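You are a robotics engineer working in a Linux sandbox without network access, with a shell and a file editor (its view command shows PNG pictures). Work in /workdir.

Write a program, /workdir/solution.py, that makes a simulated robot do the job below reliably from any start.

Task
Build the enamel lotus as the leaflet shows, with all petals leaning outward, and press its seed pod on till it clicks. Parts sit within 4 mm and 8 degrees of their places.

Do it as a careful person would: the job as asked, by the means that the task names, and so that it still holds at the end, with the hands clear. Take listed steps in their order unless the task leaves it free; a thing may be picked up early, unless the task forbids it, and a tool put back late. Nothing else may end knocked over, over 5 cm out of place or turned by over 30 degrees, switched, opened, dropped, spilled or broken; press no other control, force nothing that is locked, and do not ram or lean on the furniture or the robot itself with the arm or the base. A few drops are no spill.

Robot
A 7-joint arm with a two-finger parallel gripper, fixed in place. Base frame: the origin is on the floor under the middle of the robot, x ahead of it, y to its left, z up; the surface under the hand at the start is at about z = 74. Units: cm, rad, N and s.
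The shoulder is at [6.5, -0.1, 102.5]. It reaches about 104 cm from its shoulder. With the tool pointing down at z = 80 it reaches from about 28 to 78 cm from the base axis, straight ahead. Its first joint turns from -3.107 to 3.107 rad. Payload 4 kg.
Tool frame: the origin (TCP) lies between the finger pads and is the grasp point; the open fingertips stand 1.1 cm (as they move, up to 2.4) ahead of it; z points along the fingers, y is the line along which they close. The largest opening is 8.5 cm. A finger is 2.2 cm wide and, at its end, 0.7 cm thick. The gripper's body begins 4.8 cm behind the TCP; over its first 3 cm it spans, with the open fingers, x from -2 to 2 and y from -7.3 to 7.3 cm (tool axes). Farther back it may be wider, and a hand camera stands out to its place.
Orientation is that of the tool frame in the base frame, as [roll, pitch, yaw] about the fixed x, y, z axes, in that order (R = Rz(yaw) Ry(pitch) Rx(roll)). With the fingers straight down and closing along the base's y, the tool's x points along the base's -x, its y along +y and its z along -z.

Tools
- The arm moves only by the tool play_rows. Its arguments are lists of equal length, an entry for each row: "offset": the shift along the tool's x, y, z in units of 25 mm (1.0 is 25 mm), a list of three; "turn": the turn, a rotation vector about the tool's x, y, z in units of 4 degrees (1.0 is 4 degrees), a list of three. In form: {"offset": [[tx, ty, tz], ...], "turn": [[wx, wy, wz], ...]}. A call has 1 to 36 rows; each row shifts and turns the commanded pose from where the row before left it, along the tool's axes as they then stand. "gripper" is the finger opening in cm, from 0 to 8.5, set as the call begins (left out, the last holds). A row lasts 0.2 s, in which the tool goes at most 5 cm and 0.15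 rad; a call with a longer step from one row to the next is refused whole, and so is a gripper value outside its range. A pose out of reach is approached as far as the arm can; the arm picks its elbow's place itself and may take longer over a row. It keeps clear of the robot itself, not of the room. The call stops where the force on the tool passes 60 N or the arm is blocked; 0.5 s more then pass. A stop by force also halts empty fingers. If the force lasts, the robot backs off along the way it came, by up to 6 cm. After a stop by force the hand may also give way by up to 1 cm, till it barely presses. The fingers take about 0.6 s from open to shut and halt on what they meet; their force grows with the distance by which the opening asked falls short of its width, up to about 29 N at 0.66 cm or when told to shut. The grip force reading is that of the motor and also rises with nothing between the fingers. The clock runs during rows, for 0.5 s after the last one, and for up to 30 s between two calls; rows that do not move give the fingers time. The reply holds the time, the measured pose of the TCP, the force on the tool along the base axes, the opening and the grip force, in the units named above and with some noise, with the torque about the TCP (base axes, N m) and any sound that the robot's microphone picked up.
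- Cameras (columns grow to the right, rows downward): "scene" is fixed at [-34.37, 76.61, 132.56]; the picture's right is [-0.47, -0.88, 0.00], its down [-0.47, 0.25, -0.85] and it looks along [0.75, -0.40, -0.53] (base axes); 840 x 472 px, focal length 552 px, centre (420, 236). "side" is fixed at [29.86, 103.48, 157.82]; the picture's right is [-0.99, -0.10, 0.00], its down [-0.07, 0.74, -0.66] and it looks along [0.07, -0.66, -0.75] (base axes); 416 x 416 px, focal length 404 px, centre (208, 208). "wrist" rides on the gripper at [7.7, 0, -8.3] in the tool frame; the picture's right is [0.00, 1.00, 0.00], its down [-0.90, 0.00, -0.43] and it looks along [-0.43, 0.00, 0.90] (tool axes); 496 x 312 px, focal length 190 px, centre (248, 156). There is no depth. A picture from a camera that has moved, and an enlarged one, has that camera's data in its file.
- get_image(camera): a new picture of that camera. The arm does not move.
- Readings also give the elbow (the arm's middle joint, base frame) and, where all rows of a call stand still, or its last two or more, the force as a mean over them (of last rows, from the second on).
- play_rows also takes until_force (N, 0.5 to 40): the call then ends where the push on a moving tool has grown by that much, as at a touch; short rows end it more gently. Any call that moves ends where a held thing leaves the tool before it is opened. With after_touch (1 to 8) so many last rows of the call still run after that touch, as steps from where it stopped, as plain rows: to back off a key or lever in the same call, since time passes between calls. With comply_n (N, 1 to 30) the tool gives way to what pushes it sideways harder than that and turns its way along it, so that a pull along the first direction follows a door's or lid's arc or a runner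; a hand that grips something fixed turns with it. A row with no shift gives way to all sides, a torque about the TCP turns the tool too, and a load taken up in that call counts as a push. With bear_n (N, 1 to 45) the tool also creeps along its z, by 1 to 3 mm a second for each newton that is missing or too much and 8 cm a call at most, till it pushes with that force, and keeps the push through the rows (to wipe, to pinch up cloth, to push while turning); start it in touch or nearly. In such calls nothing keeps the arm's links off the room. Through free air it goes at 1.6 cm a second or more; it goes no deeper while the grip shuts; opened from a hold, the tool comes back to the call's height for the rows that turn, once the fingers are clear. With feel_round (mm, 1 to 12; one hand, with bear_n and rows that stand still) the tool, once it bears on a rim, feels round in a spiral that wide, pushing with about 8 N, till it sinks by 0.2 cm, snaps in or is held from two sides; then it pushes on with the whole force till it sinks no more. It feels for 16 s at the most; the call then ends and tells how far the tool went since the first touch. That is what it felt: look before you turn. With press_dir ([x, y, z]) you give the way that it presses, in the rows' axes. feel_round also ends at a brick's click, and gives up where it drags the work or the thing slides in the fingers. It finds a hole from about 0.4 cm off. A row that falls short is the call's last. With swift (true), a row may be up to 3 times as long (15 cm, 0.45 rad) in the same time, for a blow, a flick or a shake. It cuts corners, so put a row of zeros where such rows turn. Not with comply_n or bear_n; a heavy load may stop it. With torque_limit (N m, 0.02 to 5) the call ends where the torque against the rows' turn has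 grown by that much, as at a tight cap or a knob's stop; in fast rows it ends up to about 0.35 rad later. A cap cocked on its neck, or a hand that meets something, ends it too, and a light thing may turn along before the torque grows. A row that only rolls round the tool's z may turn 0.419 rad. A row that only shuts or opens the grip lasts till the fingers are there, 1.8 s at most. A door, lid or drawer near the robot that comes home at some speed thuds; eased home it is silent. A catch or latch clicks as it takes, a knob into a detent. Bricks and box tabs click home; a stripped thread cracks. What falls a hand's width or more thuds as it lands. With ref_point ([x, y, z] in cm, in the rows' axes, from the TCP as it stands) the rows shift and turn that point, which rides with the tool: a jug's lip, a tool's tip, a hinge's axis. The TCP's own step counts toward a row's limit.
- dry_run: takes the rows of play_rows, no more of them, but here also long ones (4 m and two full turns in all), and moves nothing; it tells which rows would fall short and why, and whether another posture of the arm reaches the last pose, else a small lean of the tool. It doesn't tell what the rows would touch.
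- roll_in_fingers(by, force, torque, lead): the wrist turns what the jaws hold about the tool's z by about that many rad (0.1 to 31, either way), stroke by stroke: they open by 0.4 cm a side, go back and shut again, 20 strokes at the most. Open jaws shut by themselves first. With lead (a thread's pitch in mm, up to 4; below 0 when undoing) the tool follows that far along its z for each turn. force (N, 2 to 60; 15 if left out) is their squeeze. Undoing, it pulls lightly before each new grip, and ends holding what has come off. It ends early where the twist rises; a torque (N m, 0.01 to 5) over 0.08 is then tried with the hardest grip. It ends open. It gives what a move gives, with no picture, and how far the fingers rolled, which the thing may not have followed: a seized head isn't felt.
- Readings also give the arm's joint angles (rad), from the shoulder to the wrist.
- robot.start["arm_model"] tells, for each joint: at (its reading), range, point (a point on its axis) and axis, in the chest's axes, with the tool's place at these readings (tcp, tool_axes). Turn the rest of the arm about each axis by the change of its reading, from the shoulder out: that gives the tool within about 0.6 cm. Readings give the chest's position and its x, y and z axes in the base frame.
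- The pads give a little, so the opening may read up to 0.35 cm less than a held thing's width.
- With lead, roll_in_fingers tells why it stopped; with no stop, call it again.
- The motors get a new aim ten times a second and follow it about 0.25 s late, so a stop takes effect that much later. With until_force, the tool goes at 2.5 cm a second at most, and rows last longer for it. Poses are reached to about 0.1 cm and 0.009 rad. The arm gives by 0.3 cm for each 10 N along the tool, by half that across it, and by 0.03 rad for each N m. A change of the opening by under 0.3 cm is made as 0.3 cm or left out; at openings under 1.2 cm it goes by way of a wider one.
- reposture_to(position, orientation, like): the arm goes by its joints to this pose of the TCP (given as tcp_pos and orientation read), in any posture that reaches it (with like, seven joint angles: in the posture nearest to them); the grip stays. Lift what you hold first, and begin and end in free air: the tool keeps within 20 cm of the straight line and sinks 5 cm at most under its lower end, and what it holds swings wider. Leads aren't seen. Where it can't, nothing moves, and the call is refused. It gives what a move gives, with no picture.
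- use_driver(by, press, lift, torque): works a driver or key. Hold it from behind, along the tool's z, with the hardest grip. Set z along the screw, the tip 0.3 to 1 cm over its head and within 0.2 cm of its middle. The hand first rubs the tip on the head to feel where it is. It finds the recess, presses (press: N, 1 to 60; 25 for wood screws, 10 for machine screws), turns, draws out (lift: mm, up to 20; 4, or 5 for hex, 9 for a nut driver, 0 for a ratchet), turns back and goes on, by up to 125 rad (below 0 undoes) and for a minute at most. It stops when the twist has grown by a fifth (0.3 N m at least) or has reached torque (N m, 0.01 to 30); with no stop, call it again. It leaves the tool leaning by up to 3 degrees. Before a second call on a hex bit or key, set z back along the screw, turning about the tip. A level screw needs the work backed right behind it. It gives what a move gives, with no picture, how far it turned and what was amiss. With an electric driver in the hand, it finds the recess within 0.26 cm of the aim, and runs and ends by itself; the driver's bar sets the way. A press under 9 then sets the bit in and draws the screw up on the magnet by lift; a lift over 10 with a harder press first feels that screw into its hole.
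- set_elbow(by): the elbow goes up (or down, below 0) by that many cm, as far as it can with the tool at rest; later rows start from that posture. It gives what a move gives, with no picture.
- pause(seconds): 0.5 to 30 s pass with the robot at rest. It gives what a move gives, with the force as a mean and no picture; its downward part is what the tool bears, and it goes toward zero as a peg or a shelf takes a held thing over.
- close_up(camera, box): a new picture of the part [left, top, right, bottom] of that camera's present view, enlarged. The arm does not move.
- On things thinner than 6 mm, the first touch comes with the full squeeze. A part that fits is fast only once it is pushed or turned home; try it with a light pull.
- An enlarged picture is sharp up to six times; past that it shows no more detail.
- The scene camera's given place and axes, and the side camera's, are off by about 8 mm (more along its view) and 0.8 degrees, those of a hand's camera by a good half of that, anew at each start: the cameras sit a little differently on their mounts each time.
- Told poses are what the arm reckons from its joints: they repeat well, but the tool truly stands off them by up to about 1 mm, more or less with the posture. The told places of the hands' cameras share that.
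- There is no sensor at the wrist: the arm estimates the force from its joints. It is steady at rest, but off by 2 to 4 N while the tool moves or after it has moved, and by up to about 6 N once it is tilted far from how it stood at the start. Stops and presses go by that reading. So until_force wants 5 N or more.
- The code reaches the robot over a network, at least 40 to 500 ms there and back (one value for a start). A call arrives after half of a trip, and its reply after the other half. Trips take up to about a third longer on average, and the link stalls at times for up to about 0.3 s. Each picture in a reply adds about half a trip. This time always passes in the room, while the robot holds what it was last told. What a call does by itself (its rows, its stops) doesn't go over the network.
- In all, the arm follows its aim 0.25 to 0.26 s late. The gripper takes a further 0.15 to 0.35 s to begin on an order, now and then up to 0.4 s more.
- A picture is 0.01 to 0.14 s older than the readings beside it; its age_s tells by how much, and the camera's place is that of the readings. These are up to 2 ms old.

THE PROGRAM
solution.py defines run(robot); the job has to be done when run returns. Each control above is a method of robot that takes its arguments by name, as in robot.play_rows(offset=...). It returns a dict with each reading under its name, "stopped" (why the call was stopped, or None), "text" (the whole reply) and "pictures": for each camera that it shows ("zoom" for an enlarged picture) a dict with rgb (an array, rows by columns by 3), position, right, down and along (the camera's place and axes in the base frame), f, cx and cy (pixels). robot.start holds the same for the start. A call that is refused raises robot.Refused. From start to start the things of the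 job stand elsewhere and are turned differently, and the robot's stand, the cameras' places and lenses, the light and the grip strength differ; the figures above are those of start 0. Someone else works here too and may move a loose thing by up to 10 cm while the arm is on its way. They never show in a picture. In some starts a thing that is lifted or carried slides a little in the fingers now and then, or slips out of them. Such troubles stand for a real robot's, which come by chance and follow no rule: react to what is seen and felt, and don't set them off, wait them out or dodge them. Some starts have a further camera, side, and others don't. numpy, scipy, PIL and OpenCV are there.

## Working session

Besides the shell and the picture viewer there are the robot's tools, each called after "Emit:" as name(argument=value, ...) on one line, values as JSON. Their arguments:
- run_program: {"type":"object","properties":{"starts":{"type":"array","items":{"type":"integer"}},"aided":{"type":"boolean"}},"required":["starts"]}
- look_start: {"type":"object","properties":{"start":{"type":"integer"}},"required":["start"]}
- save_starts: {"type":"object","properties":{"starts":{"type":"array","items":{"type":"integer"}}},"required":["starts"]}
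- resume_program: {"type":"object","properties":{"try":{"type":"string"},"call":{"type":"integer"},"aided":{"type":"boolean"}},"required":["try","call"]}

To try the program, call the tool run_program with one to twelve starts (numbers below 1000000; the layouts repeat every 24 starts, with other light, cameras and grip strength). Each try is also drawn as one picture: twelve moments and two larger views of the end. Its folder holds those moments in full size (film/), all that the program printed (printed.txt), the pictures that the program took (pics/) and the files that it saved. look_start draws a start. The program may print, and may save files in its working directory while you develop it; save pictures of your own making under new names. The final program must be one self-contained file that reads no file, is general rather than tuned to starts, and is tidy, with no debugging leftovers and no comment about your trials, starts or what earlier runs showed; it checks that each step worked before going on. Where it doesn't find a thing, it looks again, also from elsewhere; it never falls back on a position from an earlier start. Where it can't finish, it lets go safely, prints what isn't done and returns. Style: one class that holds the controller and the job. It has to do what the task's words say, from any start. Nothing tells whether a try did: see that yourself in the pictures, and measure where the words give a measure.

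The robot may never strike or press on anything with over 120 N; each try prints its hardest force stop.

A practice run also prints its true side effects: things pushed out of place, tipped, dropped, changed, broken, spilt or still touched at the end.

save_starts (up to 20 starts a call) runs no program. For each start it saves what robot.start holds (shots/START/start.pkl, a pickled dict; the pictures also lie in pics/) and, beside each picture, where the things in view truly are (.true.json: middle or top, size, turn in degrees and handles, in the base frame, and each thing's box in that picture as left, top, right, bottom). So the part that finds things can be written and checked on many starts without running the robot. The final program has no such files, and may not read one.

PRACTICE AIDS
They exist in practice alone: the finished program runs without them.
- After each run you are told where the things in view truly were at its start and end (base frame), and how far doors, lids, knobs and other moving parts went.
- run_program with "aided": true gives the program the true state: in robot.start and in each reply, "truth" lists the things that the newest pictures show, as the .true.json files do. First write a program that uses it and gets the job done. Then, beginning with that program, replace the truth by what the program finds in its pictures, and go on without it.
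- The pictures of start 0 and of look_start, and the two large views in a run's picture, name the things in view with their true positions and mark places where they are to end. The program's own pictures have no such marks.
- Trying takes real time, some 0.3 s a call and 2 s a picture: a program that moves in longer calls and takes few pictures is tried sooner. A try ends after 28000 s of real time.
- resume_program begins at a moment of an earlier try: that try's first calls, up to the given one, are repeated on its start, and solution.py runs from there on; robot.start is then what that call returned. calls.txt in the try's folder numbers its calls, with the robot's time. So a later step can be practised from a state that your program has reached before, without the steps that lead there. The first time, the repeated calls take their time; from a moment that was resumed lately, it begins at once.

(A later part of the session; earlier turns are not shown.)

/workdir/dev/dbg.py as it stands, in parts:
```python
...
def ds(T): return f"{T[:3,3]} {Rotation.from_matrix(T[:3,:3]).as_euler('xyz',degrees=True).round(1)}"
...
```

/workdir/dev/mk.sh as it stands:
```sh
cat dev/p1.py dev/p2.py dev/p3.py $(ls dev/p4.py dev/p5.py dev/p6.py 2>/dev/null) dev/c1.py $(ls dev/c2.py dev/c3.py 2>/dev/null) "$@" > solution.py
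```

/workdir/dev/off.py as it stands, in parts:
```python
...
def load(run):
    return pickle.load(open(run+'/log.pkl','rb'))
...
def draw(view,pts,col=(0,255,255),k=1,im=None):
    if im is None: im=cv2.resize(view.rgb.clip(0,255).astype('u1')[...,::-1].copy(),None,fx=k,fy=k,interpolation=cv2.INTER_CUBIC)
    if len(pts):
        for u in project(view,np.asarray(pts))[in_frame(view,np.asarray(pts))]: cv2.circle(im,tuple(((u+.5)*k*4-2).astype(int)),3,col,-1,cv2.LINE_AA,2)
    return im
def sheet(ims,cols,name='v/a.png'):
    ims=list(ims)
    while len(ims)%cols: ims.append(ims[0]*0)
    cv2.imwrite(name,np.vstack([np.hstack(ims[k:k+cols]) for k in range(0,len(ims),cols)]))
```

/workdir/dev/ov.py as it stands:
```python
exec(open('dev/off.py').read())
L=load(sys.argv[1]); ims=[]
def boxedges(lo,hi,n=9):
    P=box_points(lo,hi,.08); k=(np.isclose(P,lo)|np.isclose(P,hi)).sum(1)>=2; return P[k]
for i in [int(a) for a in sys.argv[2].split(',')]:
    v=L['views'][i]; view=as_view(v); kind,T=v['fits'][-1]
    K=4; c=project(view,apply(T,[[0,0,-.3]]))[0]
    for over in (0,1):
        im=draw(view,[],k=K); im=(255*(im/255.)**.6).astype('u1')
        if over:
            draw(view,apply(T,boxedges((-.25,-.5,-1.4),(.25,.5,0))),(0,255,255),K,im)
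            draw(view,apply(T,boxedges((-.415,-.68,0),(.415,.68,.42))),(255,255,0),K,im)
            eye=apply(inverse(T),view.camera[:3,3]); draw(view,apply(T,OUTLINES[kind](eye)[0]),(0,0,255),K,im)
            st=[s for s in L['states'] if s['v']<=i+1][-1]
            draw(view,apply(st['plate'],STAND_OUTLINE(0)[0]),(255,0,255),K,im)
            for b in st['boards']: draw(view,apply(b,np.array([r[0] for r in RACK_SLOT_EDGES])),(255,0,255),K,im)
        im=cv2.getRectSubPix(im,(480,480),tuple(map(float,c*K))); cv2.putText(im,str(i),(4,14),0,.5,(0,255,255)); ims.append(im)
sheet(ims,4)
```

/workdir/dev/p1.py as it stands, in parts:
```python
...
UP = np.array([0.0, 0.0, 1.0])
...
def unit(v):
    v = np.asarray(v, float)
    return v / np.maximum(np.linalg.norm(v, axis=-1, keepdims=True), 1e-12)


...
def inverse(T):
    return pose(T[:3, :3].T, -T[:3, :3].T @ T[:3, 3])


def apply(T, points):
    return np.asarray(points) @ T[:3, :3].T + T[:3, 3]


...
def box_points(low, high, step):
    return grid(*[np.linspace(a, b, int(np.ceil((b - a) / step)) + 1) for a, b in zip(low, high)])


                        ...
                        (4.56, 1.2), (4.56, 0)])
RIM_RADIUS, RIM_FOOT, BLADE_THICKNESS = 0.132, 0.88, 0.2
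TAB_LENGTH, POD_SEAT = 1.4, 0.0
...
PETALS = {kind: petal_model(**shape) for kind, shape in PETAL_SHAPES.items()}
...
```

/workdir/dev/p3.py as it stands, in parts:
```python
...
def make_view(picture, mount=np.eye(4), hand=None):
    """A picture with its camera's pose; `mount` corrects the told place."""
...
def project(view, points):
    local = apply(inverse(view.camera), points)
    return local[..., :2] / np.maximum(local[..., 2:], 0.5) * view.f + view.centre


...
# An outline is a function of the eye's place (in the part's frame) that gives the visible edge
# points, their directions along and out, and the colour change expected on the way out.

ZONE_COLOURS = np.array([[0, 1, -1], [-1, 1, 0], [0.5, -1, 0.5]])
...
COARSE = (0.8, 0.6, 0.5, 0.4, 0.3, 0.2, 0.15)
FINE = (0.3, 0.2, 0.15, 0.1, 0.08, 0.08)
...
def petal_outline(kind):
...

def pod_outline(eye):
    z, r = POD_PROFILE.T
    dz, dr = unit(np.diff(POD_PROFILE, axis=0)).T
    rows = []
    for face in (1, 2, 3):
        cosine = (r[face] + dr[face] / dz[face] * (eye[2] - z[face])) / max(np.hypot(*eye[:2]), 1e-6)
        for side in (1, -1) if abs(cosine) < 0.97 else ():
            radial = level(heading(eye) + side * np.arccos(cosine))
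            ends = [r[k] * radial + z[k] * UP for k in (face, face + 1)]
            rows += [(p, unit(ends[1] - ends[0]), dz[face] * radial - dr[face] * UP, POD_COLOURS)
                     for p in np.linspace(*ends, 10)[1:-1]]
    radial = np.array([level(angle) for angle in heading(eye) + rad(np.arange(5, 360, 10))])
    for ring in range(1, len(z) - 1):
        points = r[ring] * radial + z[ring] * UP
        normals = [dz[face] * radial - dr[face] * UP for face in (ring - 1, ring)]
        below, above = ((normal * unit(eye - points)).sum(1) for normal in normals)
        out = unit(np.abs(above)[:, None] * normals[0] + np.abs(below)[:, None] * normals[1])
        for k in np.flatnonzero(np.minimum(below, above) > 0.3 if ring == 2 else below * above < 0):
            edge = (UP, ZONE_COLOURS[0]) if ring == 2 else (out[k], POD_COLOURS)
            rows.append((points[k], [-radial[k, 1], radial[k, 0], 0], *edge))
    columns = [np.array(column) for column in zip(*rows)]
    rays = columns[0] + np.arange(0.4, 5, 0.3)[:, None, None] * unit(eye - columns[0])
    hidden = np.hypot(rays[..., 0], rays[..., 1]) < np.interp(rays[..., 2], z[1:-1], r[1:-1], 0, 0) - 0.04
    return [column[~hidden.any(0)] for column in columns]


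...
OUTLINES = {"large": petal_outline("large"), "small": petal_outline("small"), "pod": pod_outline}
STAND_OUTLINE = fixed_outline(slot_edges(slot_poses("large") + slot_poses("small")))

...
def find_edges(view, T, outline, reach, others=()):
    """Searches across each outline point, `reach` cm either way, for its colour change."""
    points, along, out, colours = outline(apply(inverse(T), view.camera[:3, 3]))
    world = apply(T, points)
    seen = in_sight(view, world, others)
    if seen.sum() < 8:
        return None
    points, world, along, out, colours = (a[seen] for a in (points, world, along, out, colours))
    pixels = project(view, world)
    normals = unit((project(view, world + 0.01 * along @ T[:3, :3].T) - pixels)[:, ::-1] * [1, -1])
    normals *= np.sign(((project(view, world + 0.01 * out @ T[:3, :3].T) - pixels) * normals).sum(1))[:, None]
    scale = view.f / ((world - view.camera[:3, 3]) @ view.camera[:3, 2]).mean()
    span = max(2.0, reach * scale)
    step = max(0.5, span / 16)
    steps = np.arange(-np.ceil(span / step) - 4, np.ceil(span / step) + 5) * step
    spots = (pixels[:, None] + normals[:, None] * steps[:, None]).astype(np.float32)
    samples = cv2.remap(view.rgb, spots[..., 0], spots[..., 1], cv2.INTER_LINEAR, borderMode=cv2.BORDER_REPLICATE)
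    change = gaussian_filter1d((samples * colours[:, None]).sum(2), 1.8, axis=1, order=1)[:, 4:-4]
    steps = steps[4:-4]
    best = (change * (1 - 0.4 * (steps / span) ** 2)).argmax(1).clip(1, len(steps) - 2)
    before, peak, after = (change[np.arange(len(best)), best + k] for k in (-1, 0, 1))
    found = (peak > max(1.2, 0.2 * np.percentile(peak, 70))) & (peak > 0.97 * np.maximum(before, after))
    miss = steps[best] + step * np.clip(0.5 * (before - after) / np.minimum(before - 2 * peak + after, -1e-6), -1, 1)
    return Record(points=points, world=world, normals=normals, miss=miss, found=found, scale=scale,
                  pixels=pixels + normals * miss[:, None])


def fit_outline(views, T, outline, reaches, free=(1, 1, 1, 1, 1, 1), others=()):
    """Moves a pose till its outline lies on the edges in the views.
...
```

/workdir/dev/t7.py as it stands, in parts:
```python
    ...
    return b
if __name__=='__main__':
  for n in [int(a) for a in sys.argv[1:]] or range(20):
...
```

View /workdir/v/a.png

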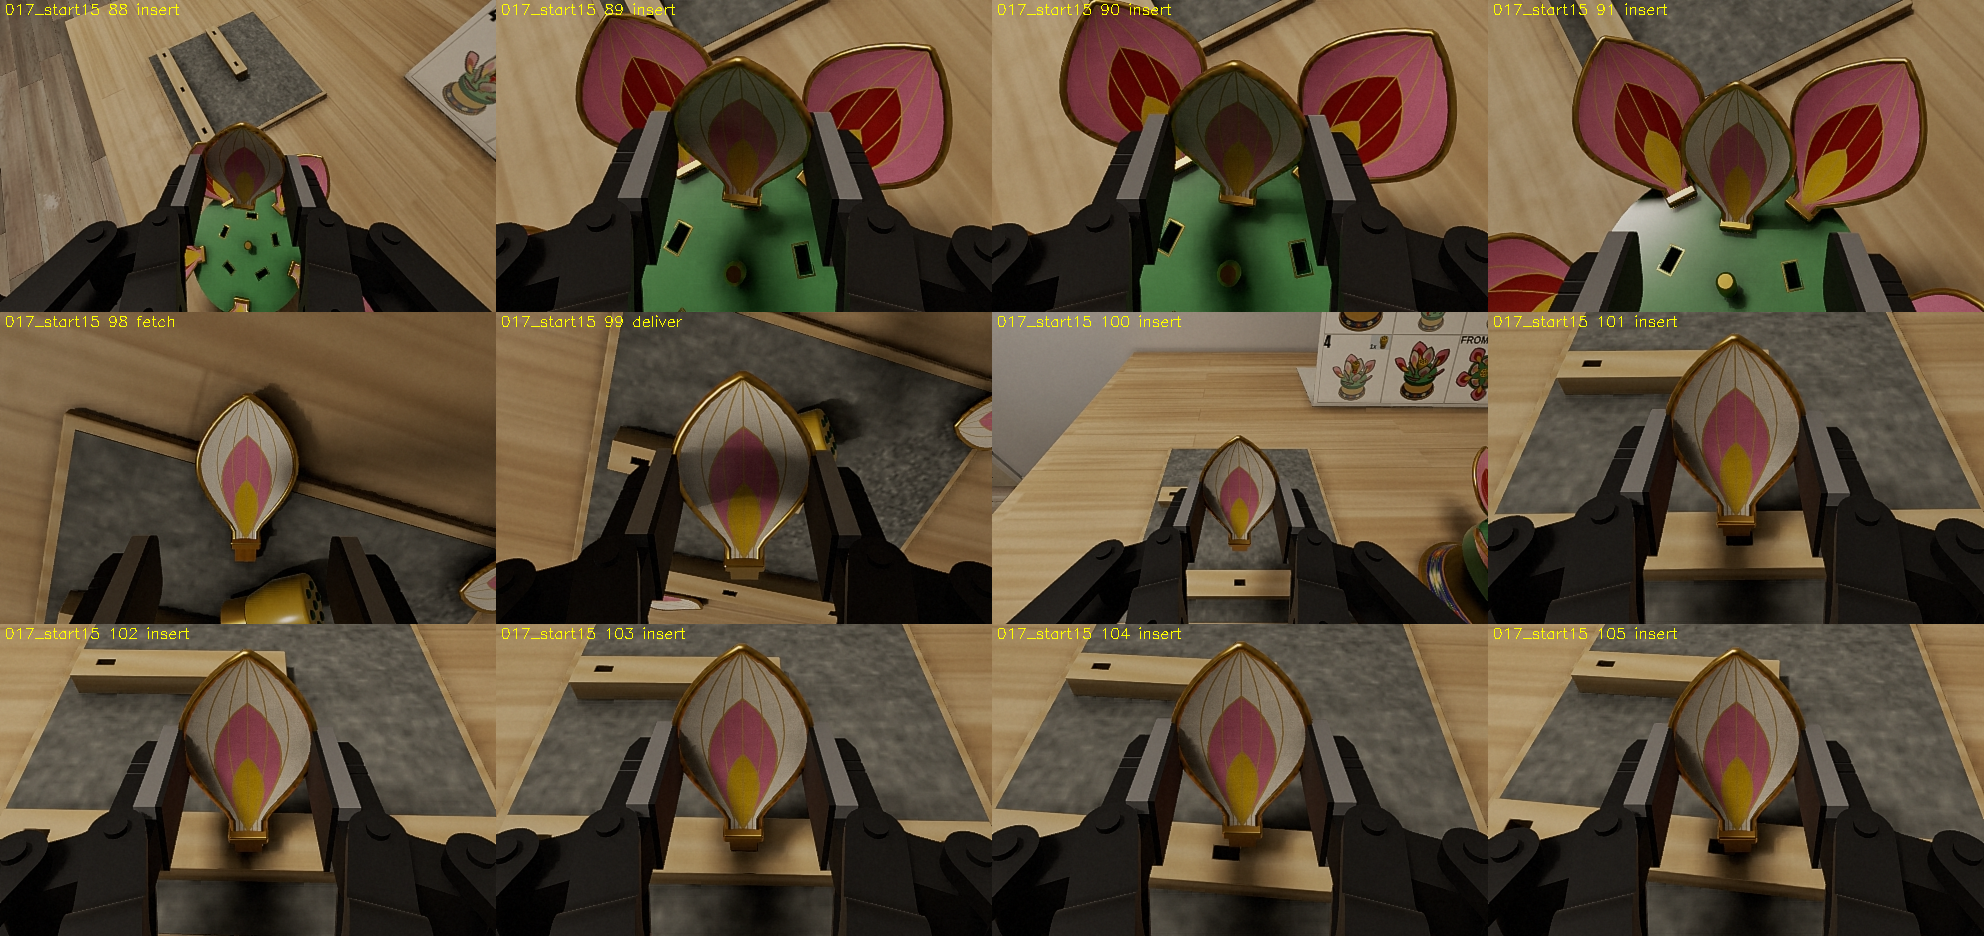

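```bash
cd /workdir; ls runs | tr '\n' ' '; echo; ls -la dev | awk '{print $5,$9}' | tr '\n' ';'
```

```text
002_start1 003_start0 004_start0 005_start0 006_start0 007_start0 008_start0 009_start0 010_start0 010_start19 010_start4 011_start0 011_start12 011_start13 011_start19 011_start4 011_start8 012_start13 013_start13 014_start0 014_start1 014_start12 014_start13 014_start17 014_start19 014_start2 014_start4 014_start5 014_start6 014_start8 014_start9 015_start0 015_start1 015_start2 015_start3 015_start4 015_start5 015_start6 015_start7 015_start8 015_start9 016_start10 016_start11 016_start12 016_start13 016_start14 016_start15 016_start16 016_start17 016_start18 016_start19 017_start1 017_start15 
 ;4096 .;4096 ..;256 D0.npy;4241 base.py;12427 c1.py;10047 c2.py;11013 c3.py;1936 cal.py;4592 dbg.py;910 e1.py;1482 e2.py;1647 e3.py;3135 e4.py;848 e5.py;784 e6.py;764 e7.py;635 e8.py;8980 fitmodel.py;1629 fitpod.py;149 mk.sh;3968 model_L.pkl;3968 model_S.pkl;1401 off.py;1120 ov.py;6861 p1.py;7173 p2.py;14033 p3.py;8337 p3_old.py;6068 p4.py;7542 p5.py;2773 p6.py;41440 parts.pkl;682 sh.py;1214 shapes.txt;495 show.py;2237 t1.py;1240 t2.py;1603 t3.py;531 t4.py;1360 t5.py;1207 t6.py;1500 t7.py;# notes
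```

```bash
cd /workdir; cat dev/fitmodel.py; cat dev/e8.py
```

```text
import sys; sys.path.insert(0,'dev')
from base import *
import cv2
from scipy.optimize import least_squares
from scipy.interpolate import CubicSpline
from scipy.ndimage import map_coordinates, gaussian_filter1d
np.set_printoptions(precision=3,suppress=True,linewidth=200)
L=pickle.load(open('runs/005_start0/log.pkl','rb')); D=np.load('dev/D0.npy'); D[2,3]-=.04
for p in L:
    p['C']=cam_of(p)@D; I=p['rgb'].astype('f4'); p['I']=I
    Y=I[...,1]-I[...,2]; R=I[...,0]-I[...,1]; p['F']=[Y,-R,R-Y]
def proj(p,P,sh=(0,0)):
    C=p['C']; Q=(P-C[:3,3])@C[:3,:3]; return Q[...,:2]/Q[...,2:]*p['f']+[p['cx']-.5+sh[0],p['cy']-.5+sh[1]]
def tri(obs):
    A=np.zeros((3,3)); b=np.zeros(3)
    for i,(u,v) in obs.items():
        p=L[i]; d=unit(p['C'][:3,:3]@[(u+.5-p['cx'])/p['f'],(v+.5-p['cy'])/p['f'],1]); M=np.eye(3)-np.outer(d,d); A+=M; b+=M@p['C'][:3,3]
    return np.linalg.solve(A,b)
kind=sys.argv[1]
if kind=='L':
    objs=[[8,9,10,11,12,13,14,15,16],[17,18,19,20,21]]
    K=[dict(tip=tri({8:(387,85),9:(380,204),10:(265,261),11:(146,222),12:(122,105),13:(244,23)}),mid=tri({8:(325,115),9:(327,180),10:(263,215),11:(191,191),12:(184,126),13:(248,86)}),yel=tri({8:(257,156),9:(261,149),10:(259,162),11:(253,157),12:(254,158),13:(257,155)}),
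        tab=tri({9:(122,96),10:(251,23),15:(258,95),16:(142,96)}),col=tri({9:(159,137),10:(254,89),15:(258,160),16:(177,152)})),
       dict(tip=tri({17:(222,283),18:(262,236),19:(386,131),20:(130,144)}),mid=tri({17:(239,229),18:(261,200),19:(327,138),20:(186,147)}),yel=tri({17:(262,163),18:(258,157),19:(258,157),20:(258,159)}),
        tab=tri({18:(251,38),20:(406,168),21:(399,173)}),col=tri({18:(255,106),20:(360,190),21:(354,208)}))]
    W=[2.5,1.35,.65]; al=np.radians(45)
else:
    objs=[[22,23,24,25,26,27,28],[29,30,33,35]]
    K=[dict(tip=tri({22:(381,80),23:(389,202),24:(279,270),25:(232,28)}),mid=tri({22:(329,114),23:(335,183),24:(267,226),25:(246,81)}),yel=tri({22:(269,153),23:(266,156),24:(250,166),25:(259,145)}),
        tab=tri({23:(122,121),27:(145,116),28:(117,155)}),col=tri({23:(174,143),27:(194,155),28:(169,174)})),None]
    W=[2,1.05,.5]; al=np.radians(20)
# petal frame from key points
def frame(k):
    z=unit(k['col']-k['tab']); z=z
    y=unit(np.cross(z,k['tip']-k['col'])); x=np.cross(y,z); R=np.c_[x,y,z]@rotv([0,.075,0])
    return pose(R,k['col']-R@[-.38,0,.37])
Ts=[frame(k) if k else pose(rotv([0,0,np.radians(46)]),[60,13.8,76.5]-rotv([0,0,np.radians(46)])@[1.1,0,0]) for k in K]
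loc={n:(inv(Ts[0])@np.r_[v,1])[:3] for n,v in K[0].items()}; print(loc)
al=np.arctan2(loc['tip'][0],loc['tip'][2]-.35); al=np.radians(round(np.degrees(al))); print('lean',np.degrees(al))
B=pose(np.c_[[np.sin(al),0,np.cos(al)],[0,1,0],[-np.cos(al),0,np.sin(al)]],[0,0,.35])
b={n:(inv(B)@np.r_[v,1])[:3] for n,v in loc.items()}; print(b)
NK=[11,8,6]; NN=[6,4,3]
U=[(.55,b['tip'][0]),(b['yel'][0]*.45,b['mid'][0]-.03),(.6,b['yel'][0]-.03)]
def init(c):
    u=np.linspace(*U[c],NK[c]); t=np.clip((u-.15)/(U[c][1]+.1-.15),0,1)
    v=W[c]*np.sin(np.pi*t**1.1)**.9
    if c==0: v=np.interp(np.linspace(0,12,NK[0]),np.arange(13),[0.701,1.211,1.661,2.049,2.359,2.567,2.652,2.598,2.405,2.075,1.634,1.078,0.332])*(1 if kind=='L' else .8)
    un=np.linspace(*U[c],NN[c]); n=np.interp(un,[0,b['yel'][0],b['mid'][0],b['tip'][0]],[0,b['yel'][2],b['mid'][2],b['tip'][2]])+.1*np.interp(un,u,v)**2
    return np.r_[v,n]
x0=np.concatenate([init(c) for c in range(3)]); nsh=len(x0)
x0=np.r_[x0,.132,.88, .25,.5,1.2,1.4,.125,.415,.68,.42]   # rim radius, theta0, tab, collar
ntb=len(x0); views=[i for o in objs for i in o]
x=np.r_[x0,np.zeros(6*len(objs)),np.zeros(2*len(views))]
NS=[50,30,18]
def curves(x,NS=NS):
    k=0; out=[]
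    for c in range(3):
        u=np.linspace(*U[c],NS[c]); v=CubicSpline(np.linspace(*U[c],NK[c]),x[k:k+NK[c]])(u); k+=NK[c]
        n=CubicSpline(np.linspace(*U[c],NN[c]),x[k:k+NN[c]])(u); k+=NN[c]; out.append(np.c_[u,v,n])
    return out
def basis(u,v): return np.stack([u*0+1,u,u*u,u**3,v*v,v*v*u,v*v*u*u],-1)
def surf(cs):
    P=np.vstack(cs); return np.linalg.lstsq(basis(P[:,0],P[:,1]),P[:,2],rcond=None)[0]
def model(x,eye):
    """points, tangent-normal probe (outward), type, visible in the petal frame"""
    cs=curves(x); h=surf(cs); r,th0=x[nsh:nsh+2]; P=[];O=[];ty=[];vis=[]
    e=(inv(B)@np.r_[eye,1])[:3]
    for c,q in enumerate(cs):
        for s in (1,-1):
            p=q*[1,s,1]; t=np.gradient(p,axis=0); t/=np.linalg.norm(t,axis=1)[:,None]
            H=lambda u,v: basis(u,v)@h
            m=np.c_[-(H(p[:,0]+.01,p[:,1])-H(p[:,0],p[:,1]))/.01,-(H(p[:,0],p[:,1]+.01)-H(p[:,0],p[:,1]))/.01,np.ones(len(p))]
            o=s*np.cross(m,t); o/=np.linalg.norm(o,axis=1)[:,None]; m=s*np.cross(t,o)
            d=e-p; d/=np.linalg.norm(d,axis=1)[:,None]; dm=(d*m).sum(1); do=(d*o).sum(1)
            if c==0:
                th=np.maximum(th0,np.arctan2(do,dm))[:,None]; pi=p+r*(-np.cos(th)*o+np.sin(th)*m)
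                P.append(pi);O.append(t*s);ty+=[0]*len(p);vis.append((dm>.3)&(p[:,1]*s>.25))
                w=s*np.cross(d,t); w/=np.linalg.norm(w,axis=1)[:,None]
                P.append(p+r*w);O.append(t*s);ty+=[3]*len(p);vis.append(dm>.2)
            else:
                P.append(p);O.append(t*s);ty+=[c]*len(p);vis.append(dm>.35)
    P=np.vstack(P)@B[:3,:3].T+B[:3,3]; O=np.vstack(O)@B[:3,:3].T; vis=np.concatenate(vis)
    tx,tyy,zc,zt,ch,cx,cy,cz=x[nsh+2:ntb]; E=[]
    for sx in (1,-1):
        for sy in (1,-1):
            fx=eye[0]*sx>1; fy=eye[1]*sy>1
            E.append(([sx*tx,sy*tyy,-.3],[sx*tx,sy*tyy,-zc+.05],(fx or fy) and eye[2]<8))
            E.append(([sx*cx,sy*cy,.08],[sx*cx,sy*cy,cz-.08],fx!=fy))
        E.append(([sx*tx,-tyy*.8,-zc],[sx*tx,tyy*.8,-zc],eye[0]*sx>1 and eye[2]<8))
        E.append(([sx*(tx-ch),-tyy*.6,-zt],[sx*(tx-ch),tyy*.6,-zt],eye[0]*sx>6 and eye[2]<2))
        E.append(([-tx*.6,sx*tyy,-zc],[tx*.6,sx*tyy,-zc],eye[1]*sx>6 and eye[2]<6))
        E.append(([-cx*.7,sx*cy,0],[cx*.7,sx*cy,0],eye[1]*sx>6))
        E.append(([-cx*.7,sx*cy,cz],[cx*.7,sx*cy,cz],eye[1]*sx>6))
    E.append(([-cx,-cy*.8,0],[-cx,cy*.8,0],eye[0]<-6)); E.append(([-cx,-cy*.8,cz],[-cx,cy*.8,cz],eye[0]<-6))
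    for a,bb,v in E:
        a=np.array(a);bb=np.array(bb); P=np.vstack([P,a+(bb-a)*np.linspace(0,1,6)[:,None]]); O=np.vstack([O,[unit(bb-a)]*6]); ty+=[4]*6; vis=np.r_[vis,[v]*6]
    return P,O,np.array(ty),vis.astype(bool)
def Tof(x,o): k=ntb+6*o; return Ts[o]@pose(rotv(x[k:k+3]),x[k+3:k+6])
def pv(x,o,i):
    T=Tof(x,o); p=L[i]; P,O,ty,vis=model(x,(inv(T)@p['C'][:,3])[:3]); k=ntb+6*len(objs)+2*views.index(i); sh=x[k:k+2]
    u=proj(p,P@T[:3,:3].T+T[:3,3],sh); t=proj(p,(P+.01*O)@T[:3,:3].T+T[:3,3],sh)-u; t/=np.linalg.norm(t,axis=1)[:,None]
    return u,np.c_[t[:,1],-t[:,0]],ty,vis
def measure(x,o,i,rng,outer):
    u,n,ty,vis=pv(x,o,i); p=L[i]; s=np.arange(-rng,rng+.01,.5); S=u[:,None]+n[:,None]*s[None,:,None]; G=np.zeros(S.shape[:2])
    smp=lambda F,m: gaussian_filter1d(map_coordinates(F,[S[m,:,1],S[m,:,0]],order=1,mode='nearest'),1.8,axis=1,order=1,mode='nearest')
    for c in range(3): G[ty==c]=smp(p['F'][c],ty==c)
    G[ty==3]=-smp(p['F'][0]-p['F'][1],ty==3)*(outer and kind=='L' and o==0)
    m=ty==4; G[m]=np.sqrt(sum(smp(p['I'][...,c],m)**2 for c in range(3)))*outer*(np.abs(s)<2.6)*(K[o] is not None)
    k=G.argmax(1); ok=vis&(k>0)&(k<len(s)-1)&(G.max(1)>3); k=np.clip(k,1,len(s)-2); a,bb,c=[G[np.arange(len(k)),k+j] for j in(-1,0,1)]
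    d=s[k]+.25*(a-c)/np.minimum(a-2*bb+c,-1e-6)
    return ok,u+n*d[:,None],n
for it,(rng,outer) in enumerate([(12,0),(7,0),(5,0),(4,0),(4,1),(3,1),(3,1),(3,1),(3,1)]):
    use=[(o,i) for o,ob in enumerate(objs) for i in ob]
    M={k:measure(x,*k,rng,outer) for k in use}; xp=x.copy()
    def res(x):
        r=[((pv(x,*k)[0]-M[k][1])*M[k][2]).sum(1)[M[k][0]] for k in use]
        w=np.r_[np.full(nsh,.5),3e5,3e5,np.full(ntb-nsh-2,60 if outer else 3000),np.full(6,.3 if outer else 300),np.full(6*len(objs)-6,.3),np.full(2*len(views),1 if outer else 10)]
        ref=xp.copy(); ref[-2*len(views):]=0; ref[nsh:ntb]=x0[nsh:ntb]
        return np.concatenate(r+[w*(x-ref),4*np.diff(x[:NK[0]],3),10*np.diff(x[NK[0]:NK[0]+NN[0]],3)])
    r=least_squares(res,x,loss='soft_l1',f_scale=rng/10,max_nfev=6); x=r.x; print(it,len(r.fun),np.median(np.abs(r.fun)),x[nsh:ntb],flush=True)
for o in range(len(objs)):
    T=Tof(x,o); print(T[:3,3],'tilt',np.degrees(np.arccos(T[2,2])),Rot.from_matrix(T[:3,:3]).as_euler('xyz',degrees=True))
pickle.dump(dict(curves=curves(x,[13,9,7]),dense=curves(x),al=al,h=surf(curves(x)),tab=x[nsh:ntb],T=[Tof(x,o) for o in range(len(objs))]),open(f'dev/model_{kind}.pkl','wb'))
ims=[]
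for o,i in use:
    im=cv2.resize(L[i]['rgb'][...,::-1],None,fx=2,fy=2,interpolation=cv2.INTER_CUBIC); u,n,ty,vis=pv(x,o,i)
    for q in u[vis]: cv2.circle(im,tuple(((q+.5)*2-.5).round().astype(int)),1,(255,255,0),-1)
    ims.append(im[:,190:830])
ims=ims[::2][:6]
while len(ims)%3: ims.append(ims[0]*0)
cv2.imwrite(f'v/fit{kind}.png',np.vstack([np.hstack(ims[k:k+3]) for k in range(0,len(ims),3)]))
def run(robot):
    b=Dbg(robot); b.log.clear(); t0=time.time()
    try:
        b.tag='cal'; b.calibrate()
        b.tag='wide'; b.survey_room()
        for k,B in enumerate(list(b.boards)):
            b.tag=f'zone{k}'; V=b.views_round(B[:3,3],21)
            b.boards[k],s=fit_outline(V,B,BOARD_OUTLINE,COARSE,ON_TABLE); print(len(V),round(s,2),end=" ")
        print('t',b.reading['time_s'],round(time.time()-t0))
    except Exception: traceback.print_exc()
    b.dump(mount=b.mount,plate=b.plate,boards=b.boards,top=b.top,leaflet=b.leaflet,start={k:v for k,v in robot.start.items() if k!='pictures'},truth=b.reading.get('truth'))
```

```bash
cd /workdir; cat > dev/ov2.py <<'E'
exec(open('dev/off.py').read())
L=pickle.load(open('runs/005_start0/log.pkl','rb')); D=np.load('dev/D0.npy'); D[2,3]-=.04
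def boxedges(lo,hi,n=9):
    P=box_points(lo,hi,.08); k=(np.isclose(P,lo)|np.isclose(P,hi)).sum(1)>=2; return P[k]
if __name__=='__main__':
  kind='large'; ims=[]
  for o,ids in enumerate([[8,9,10,11,12,13,14,15,16],[17,18,19,20,21]]):
    V=[make_view(L[i],D) for i in ids]; T=pickle.load(open('dev/model_L.pkl','rb'))['T'][o]
    T,s=fit_outline(V,T,OUTLINES[kind],COARSE[3:]+FINE); print(s,ds(T))
    for i,view in zip(ids,V):
        if i not in (9,13,14,15,16,18,20,21): continue
        K=4; c=project(view,apply(T,[[0,0,-.3]]))[0]
        for over in (0,1):
            im=draw(view,[],k=K); im=(255*(im/255.)**.6).astype('u1')
            if over:
                draw(view,apply(T,boxedges((-.25,-.5,-1.4),(.25,.5,0))),(0,255,255),K,im)
                draw(view,apply(T,boxedges((-.415,-.68,0),(.415,.68,.42))),(255,255,0),K,im)
            im=cv2.getRectSubPix(im,(480,400),tuple(map(float,c*K))); cv2.putText(im,f"{i} {apply(inverse(T),view.camera[:3,3]).round(0)}",(4,14),0,.5,(0,255,255)); ims.append(im)
  sheet(ims,4)
E
python dev/ov2.py
```

```text
0.9103618421052632 [33.2  51.7  75.83] [ 0.1 50.3 83.2]
0.9423328964613368 [21.6  47.65 77.2 ] [-2.8 62.6 20.8]
```

View /workdir/v/a.png

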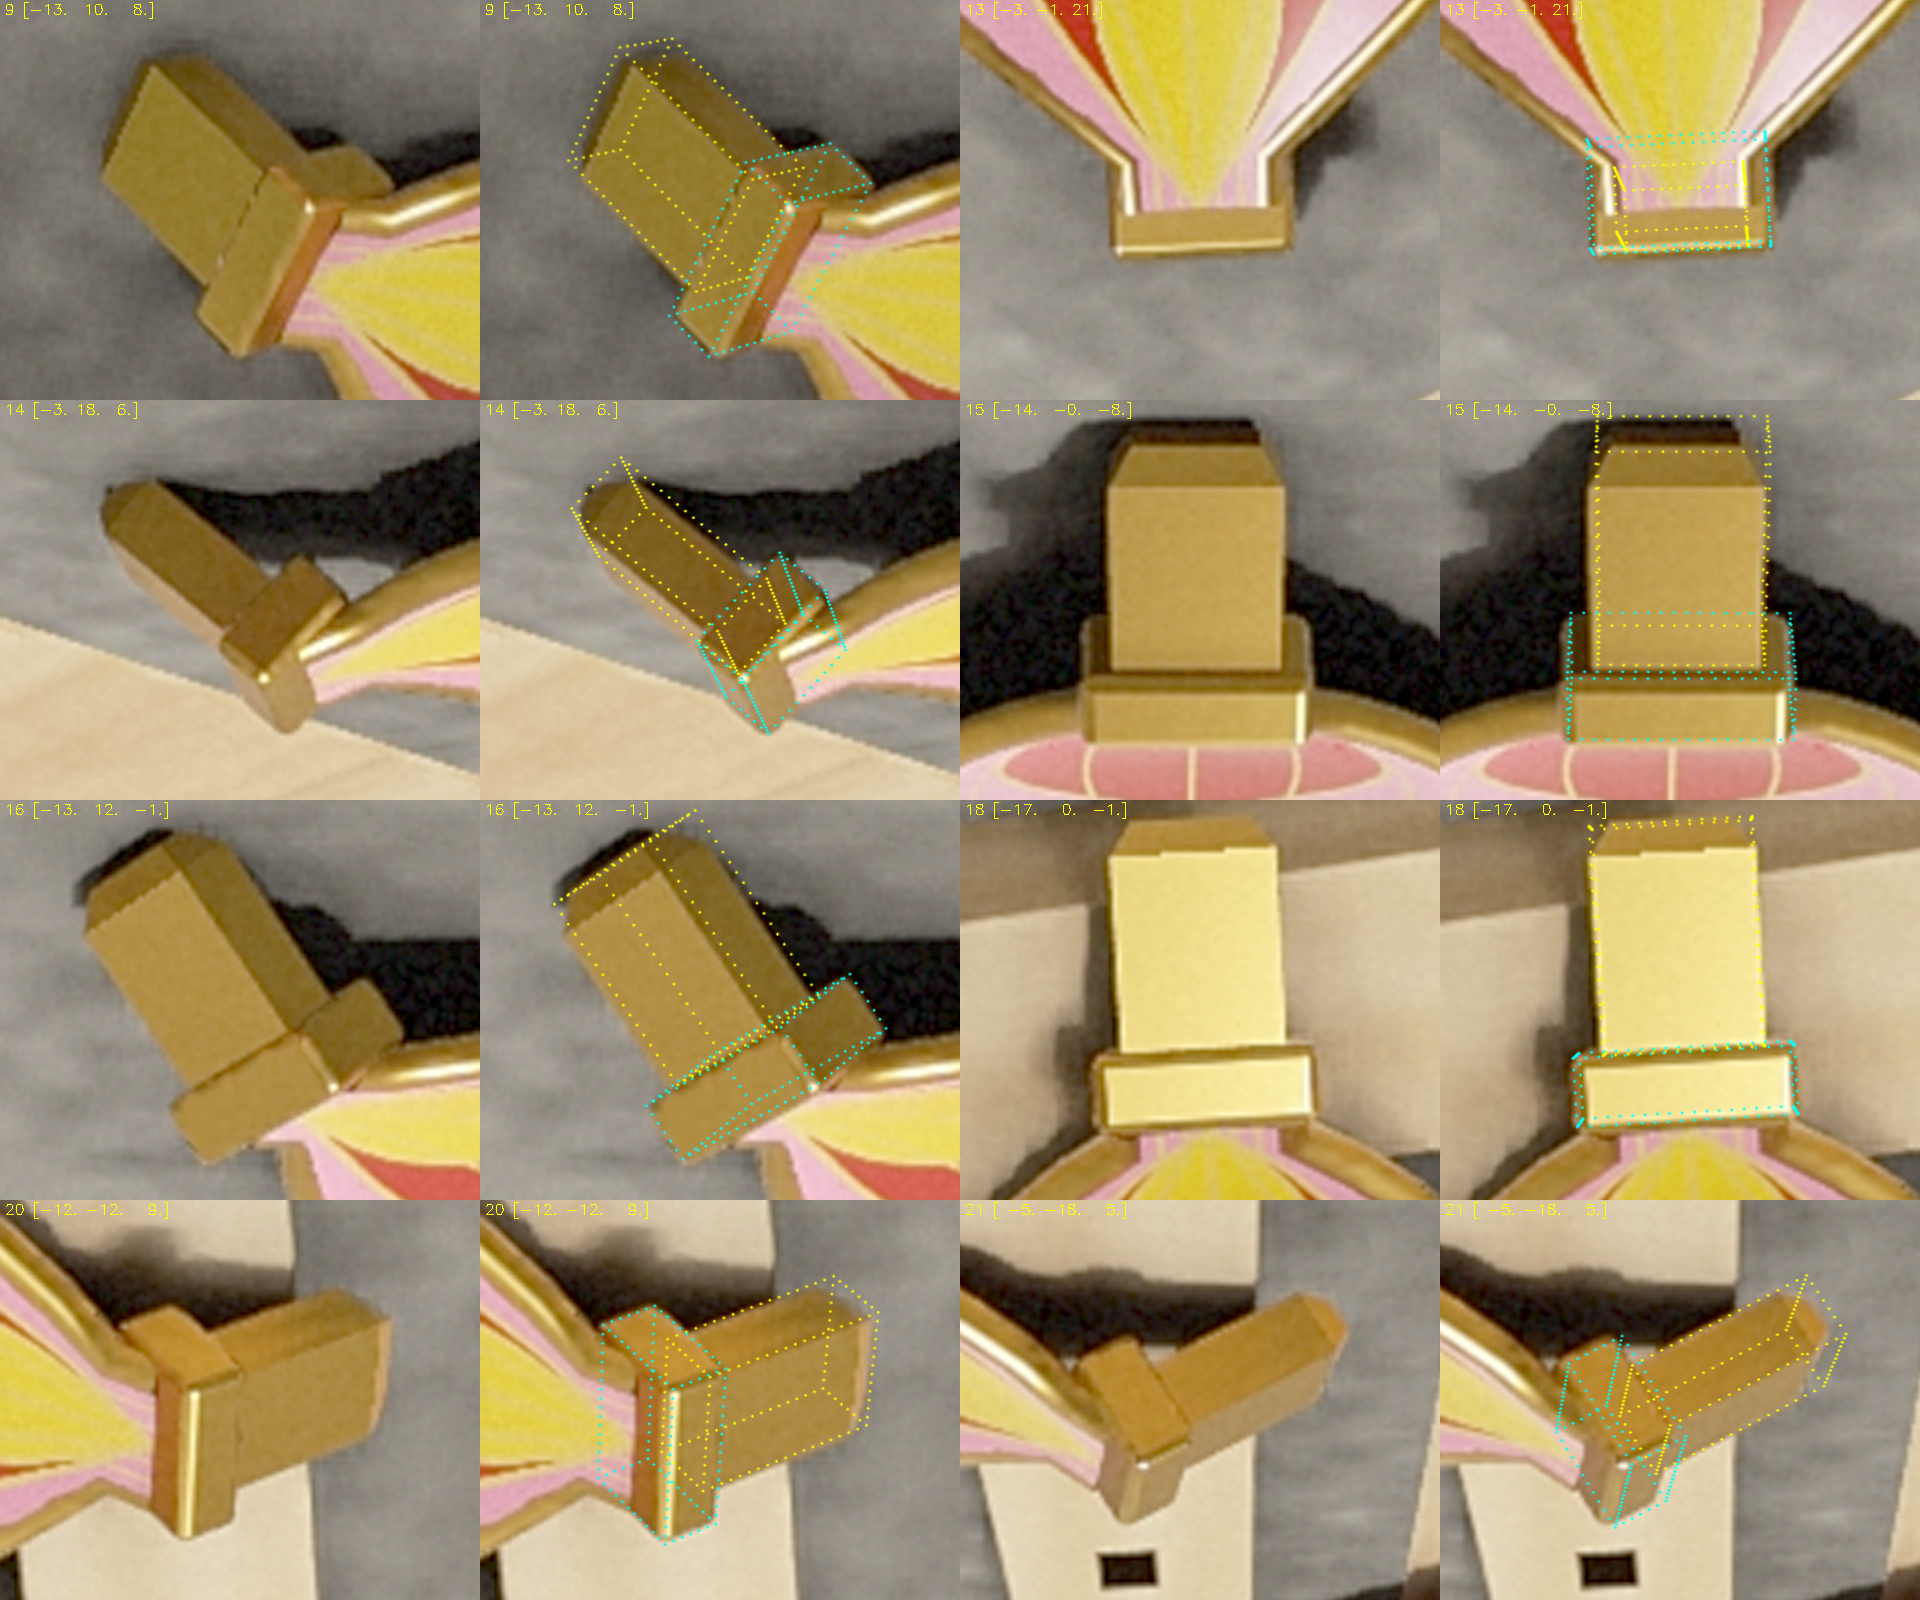

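```bash
cd /workdir
python - <<'E'
import re
s=open('dev/p3.py').read()
new='''

def stem_edges():
    """Points along the edges of a petal's tab and collar, their ways, and the normals of the faces that meet there."""
    rows = []
    for rings in (TAB_RINGS, COLLAR_RINGS):
        corners = np.array([[(x, y, z), (-x, y, z), (-x, -y, z), (x, -y, z)] for x, y, z in rings])
        sides = unit(np.cross(np.roll(corners, -1, axis=1)[:-1] - corners[:-1], np.diff(corners, axis=0)))
        faces = np.concatenate([[[-UP] * 4], sides, [[UP] * 4]])
        edges = [(corners[j, k], corners[j, (k + 1) % 4], faces[j, k], faces[j + 1, k])
                 for j in range(len(rings) - (rings is TAB_RINGS)) for k in range(4)]
        edges += [(corners[j, k], corners[j + 1, k], sides[j, k - 1], sides[j, k])
                  for j in range(len(sides)) for k in range(4)]
        for a, b, first, second in edges:
            length = np.linalg.norm(b - a)
            rows += [(a + t * unit(b - a), unit(b - a), first, second)
                     for t in np.arange(0.1, length - 0.09, 0.04 if rings is TAB_RINGS else 0.1)]
    return [np.array(column) for column in zip(*rows)]


def stem_outline(kind):
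    """A petal's outline together with the silhouette of its tab and collar, whose colours are unknown."""
    m, blade_outline = PETALS[kind], petal_outline(kind)
    points, along, first, second = stem_edges()
    rim = apply(inverse(m.blade), m.points[(m.zone == 0) & (m.points[:, 1] > 0)])

    def outline(eye):
        sight = unit(eye - points)
        seen = (sight * first).sum(1) * (sight * second).sum(1) < 0
        rays = points[seen] + np.arange(0.1, 7, 0.1)[:, None, None] * sight[seen]
        u, v, w = np.moveaxis(apply(inverse(m.blade), rays), 2, 0)
        hidden = (u > 0.15) & (np.abs(w) < 0.25) & (np.abs(v) < np.interp(u, rim[:, 0], rim[:, 1], right=0) + 0.2)
        hidden |= (points[seen, 2] < -0.01) & (np.abs(rays - 0.2 * UP) < [0.48, 0.75, 0.27]).all(2)
        seen[seen] = ~hidden.any(0)
        stem = points[seen], along[seen], unit(first + second)[seen], np.zeros((seen.sum(), 3))
        return [np.vstack(pair) for pair in zip(blade_outline(eye), stem)]
    return outline


def pod_outline(eye):'''
s=s.replace('\n\ndef pod_outline(eye):',new,1)
s=s.replace('''    change = gaussian_filter1d((samples * colours[:, None]).sum(2), 1.8, axis=1, order=1)[:, 4:-4]
''','''    change = gaussian_filter1d(samples, 1.8, axis=1, order=1)[:, 4:-4]
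    change = np.where(colours.any(1)[:, None], (change * colours[:, None]).sum(2), 1.5 * np.linalg.norm(change, axis=2))
''')
s=s.replace('''STAND_OUTLINE =''','''CLOSE_OUTLINES = {"large": stem_outline("large"), "small": stem_outline("small"), "pod": pod_outline}
STAND_OUTLINE =''',1)
s=s.replace("and the colour change expected on the way out.","and the colour change expected on the way out\n# (zeros where any change will do).")
open('dev/p3.py','w').write(s)
s=open('dev/p1.py').read()
s=s.replace('''RIM_RADIUS, RIM_FOOT''','''# The tab and the collar, as rectangles (half x, half y, z) from below.
TAB_RINGS = ((0.125, 0.375, -1.4), (0.25, 0.5, -1.2), (0.25, 0.5, 0.0))
COLLAR_RINGS = ((0.39, 0.67, 0.02), (0.39, 0.67, 0.39))
RIM_RADIUS, RIM_FOOT''',1)
open('dev/p1.py','w').write(s)
E
cat > dev/t8.py <<'E'
exec(open('dev/ov2.py').read().split("if __name__")[0])
SETS={'large':[[8,9,10,11,12,13,14,15,16],[17,18,19,20,21]],'small':[[22,23,24,25,26,27,28]]}
ims=[]
for kind in SETS:
  for o,ids in enumerate(SETS[kind]):
    V=[make_view(L[i],D) for i in ids]; T=pickle.load(open(f'dev/model_{kind[0].upper()}.pkl','rb'))['T'][o]
    T,s=fit_outline(V,T,OUTLINES[kind],COARSE[3:]+FINE)
    def only(eye):
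        c=CLOSE_OUTLINES[kind](eye); k=~c[3].any(1); return [a[k] for a in c]
    S,s2=fit_outline(V,T,only,(.12,.1,.1,.08,.08,.08,.08,.08)); print(kind,s,s2,ds(inverse(T)@S))
    for view in V[::2]:
        K=4; c=project(view,apply(T,[[0,0,-.3]]))[0]; im=draw(view,apply(S,only(apply(inverse(S),view.camera[:3,3]))[0]),(255,0,0),K)
        ims.append(cv2.getRectSubPix(im,(400,400),tuple(map(float,c*K))))
sheet(ims,4)
E
python dev/t8.py
```

```text
large 0.9103618421052632 0.7245657568238213 [-0.03 -0.02 -0.02] [0.7 1.2 1.5]
large 0.9423328964613368 0.6890756302521008 [0.01 0.02 0.02] [0.4 0.8 1.3]
small 0.9039115646258503 0.715372907153729 [-0.03 -0.01  0.  ] [-0.6  1.5 -2.7]
```

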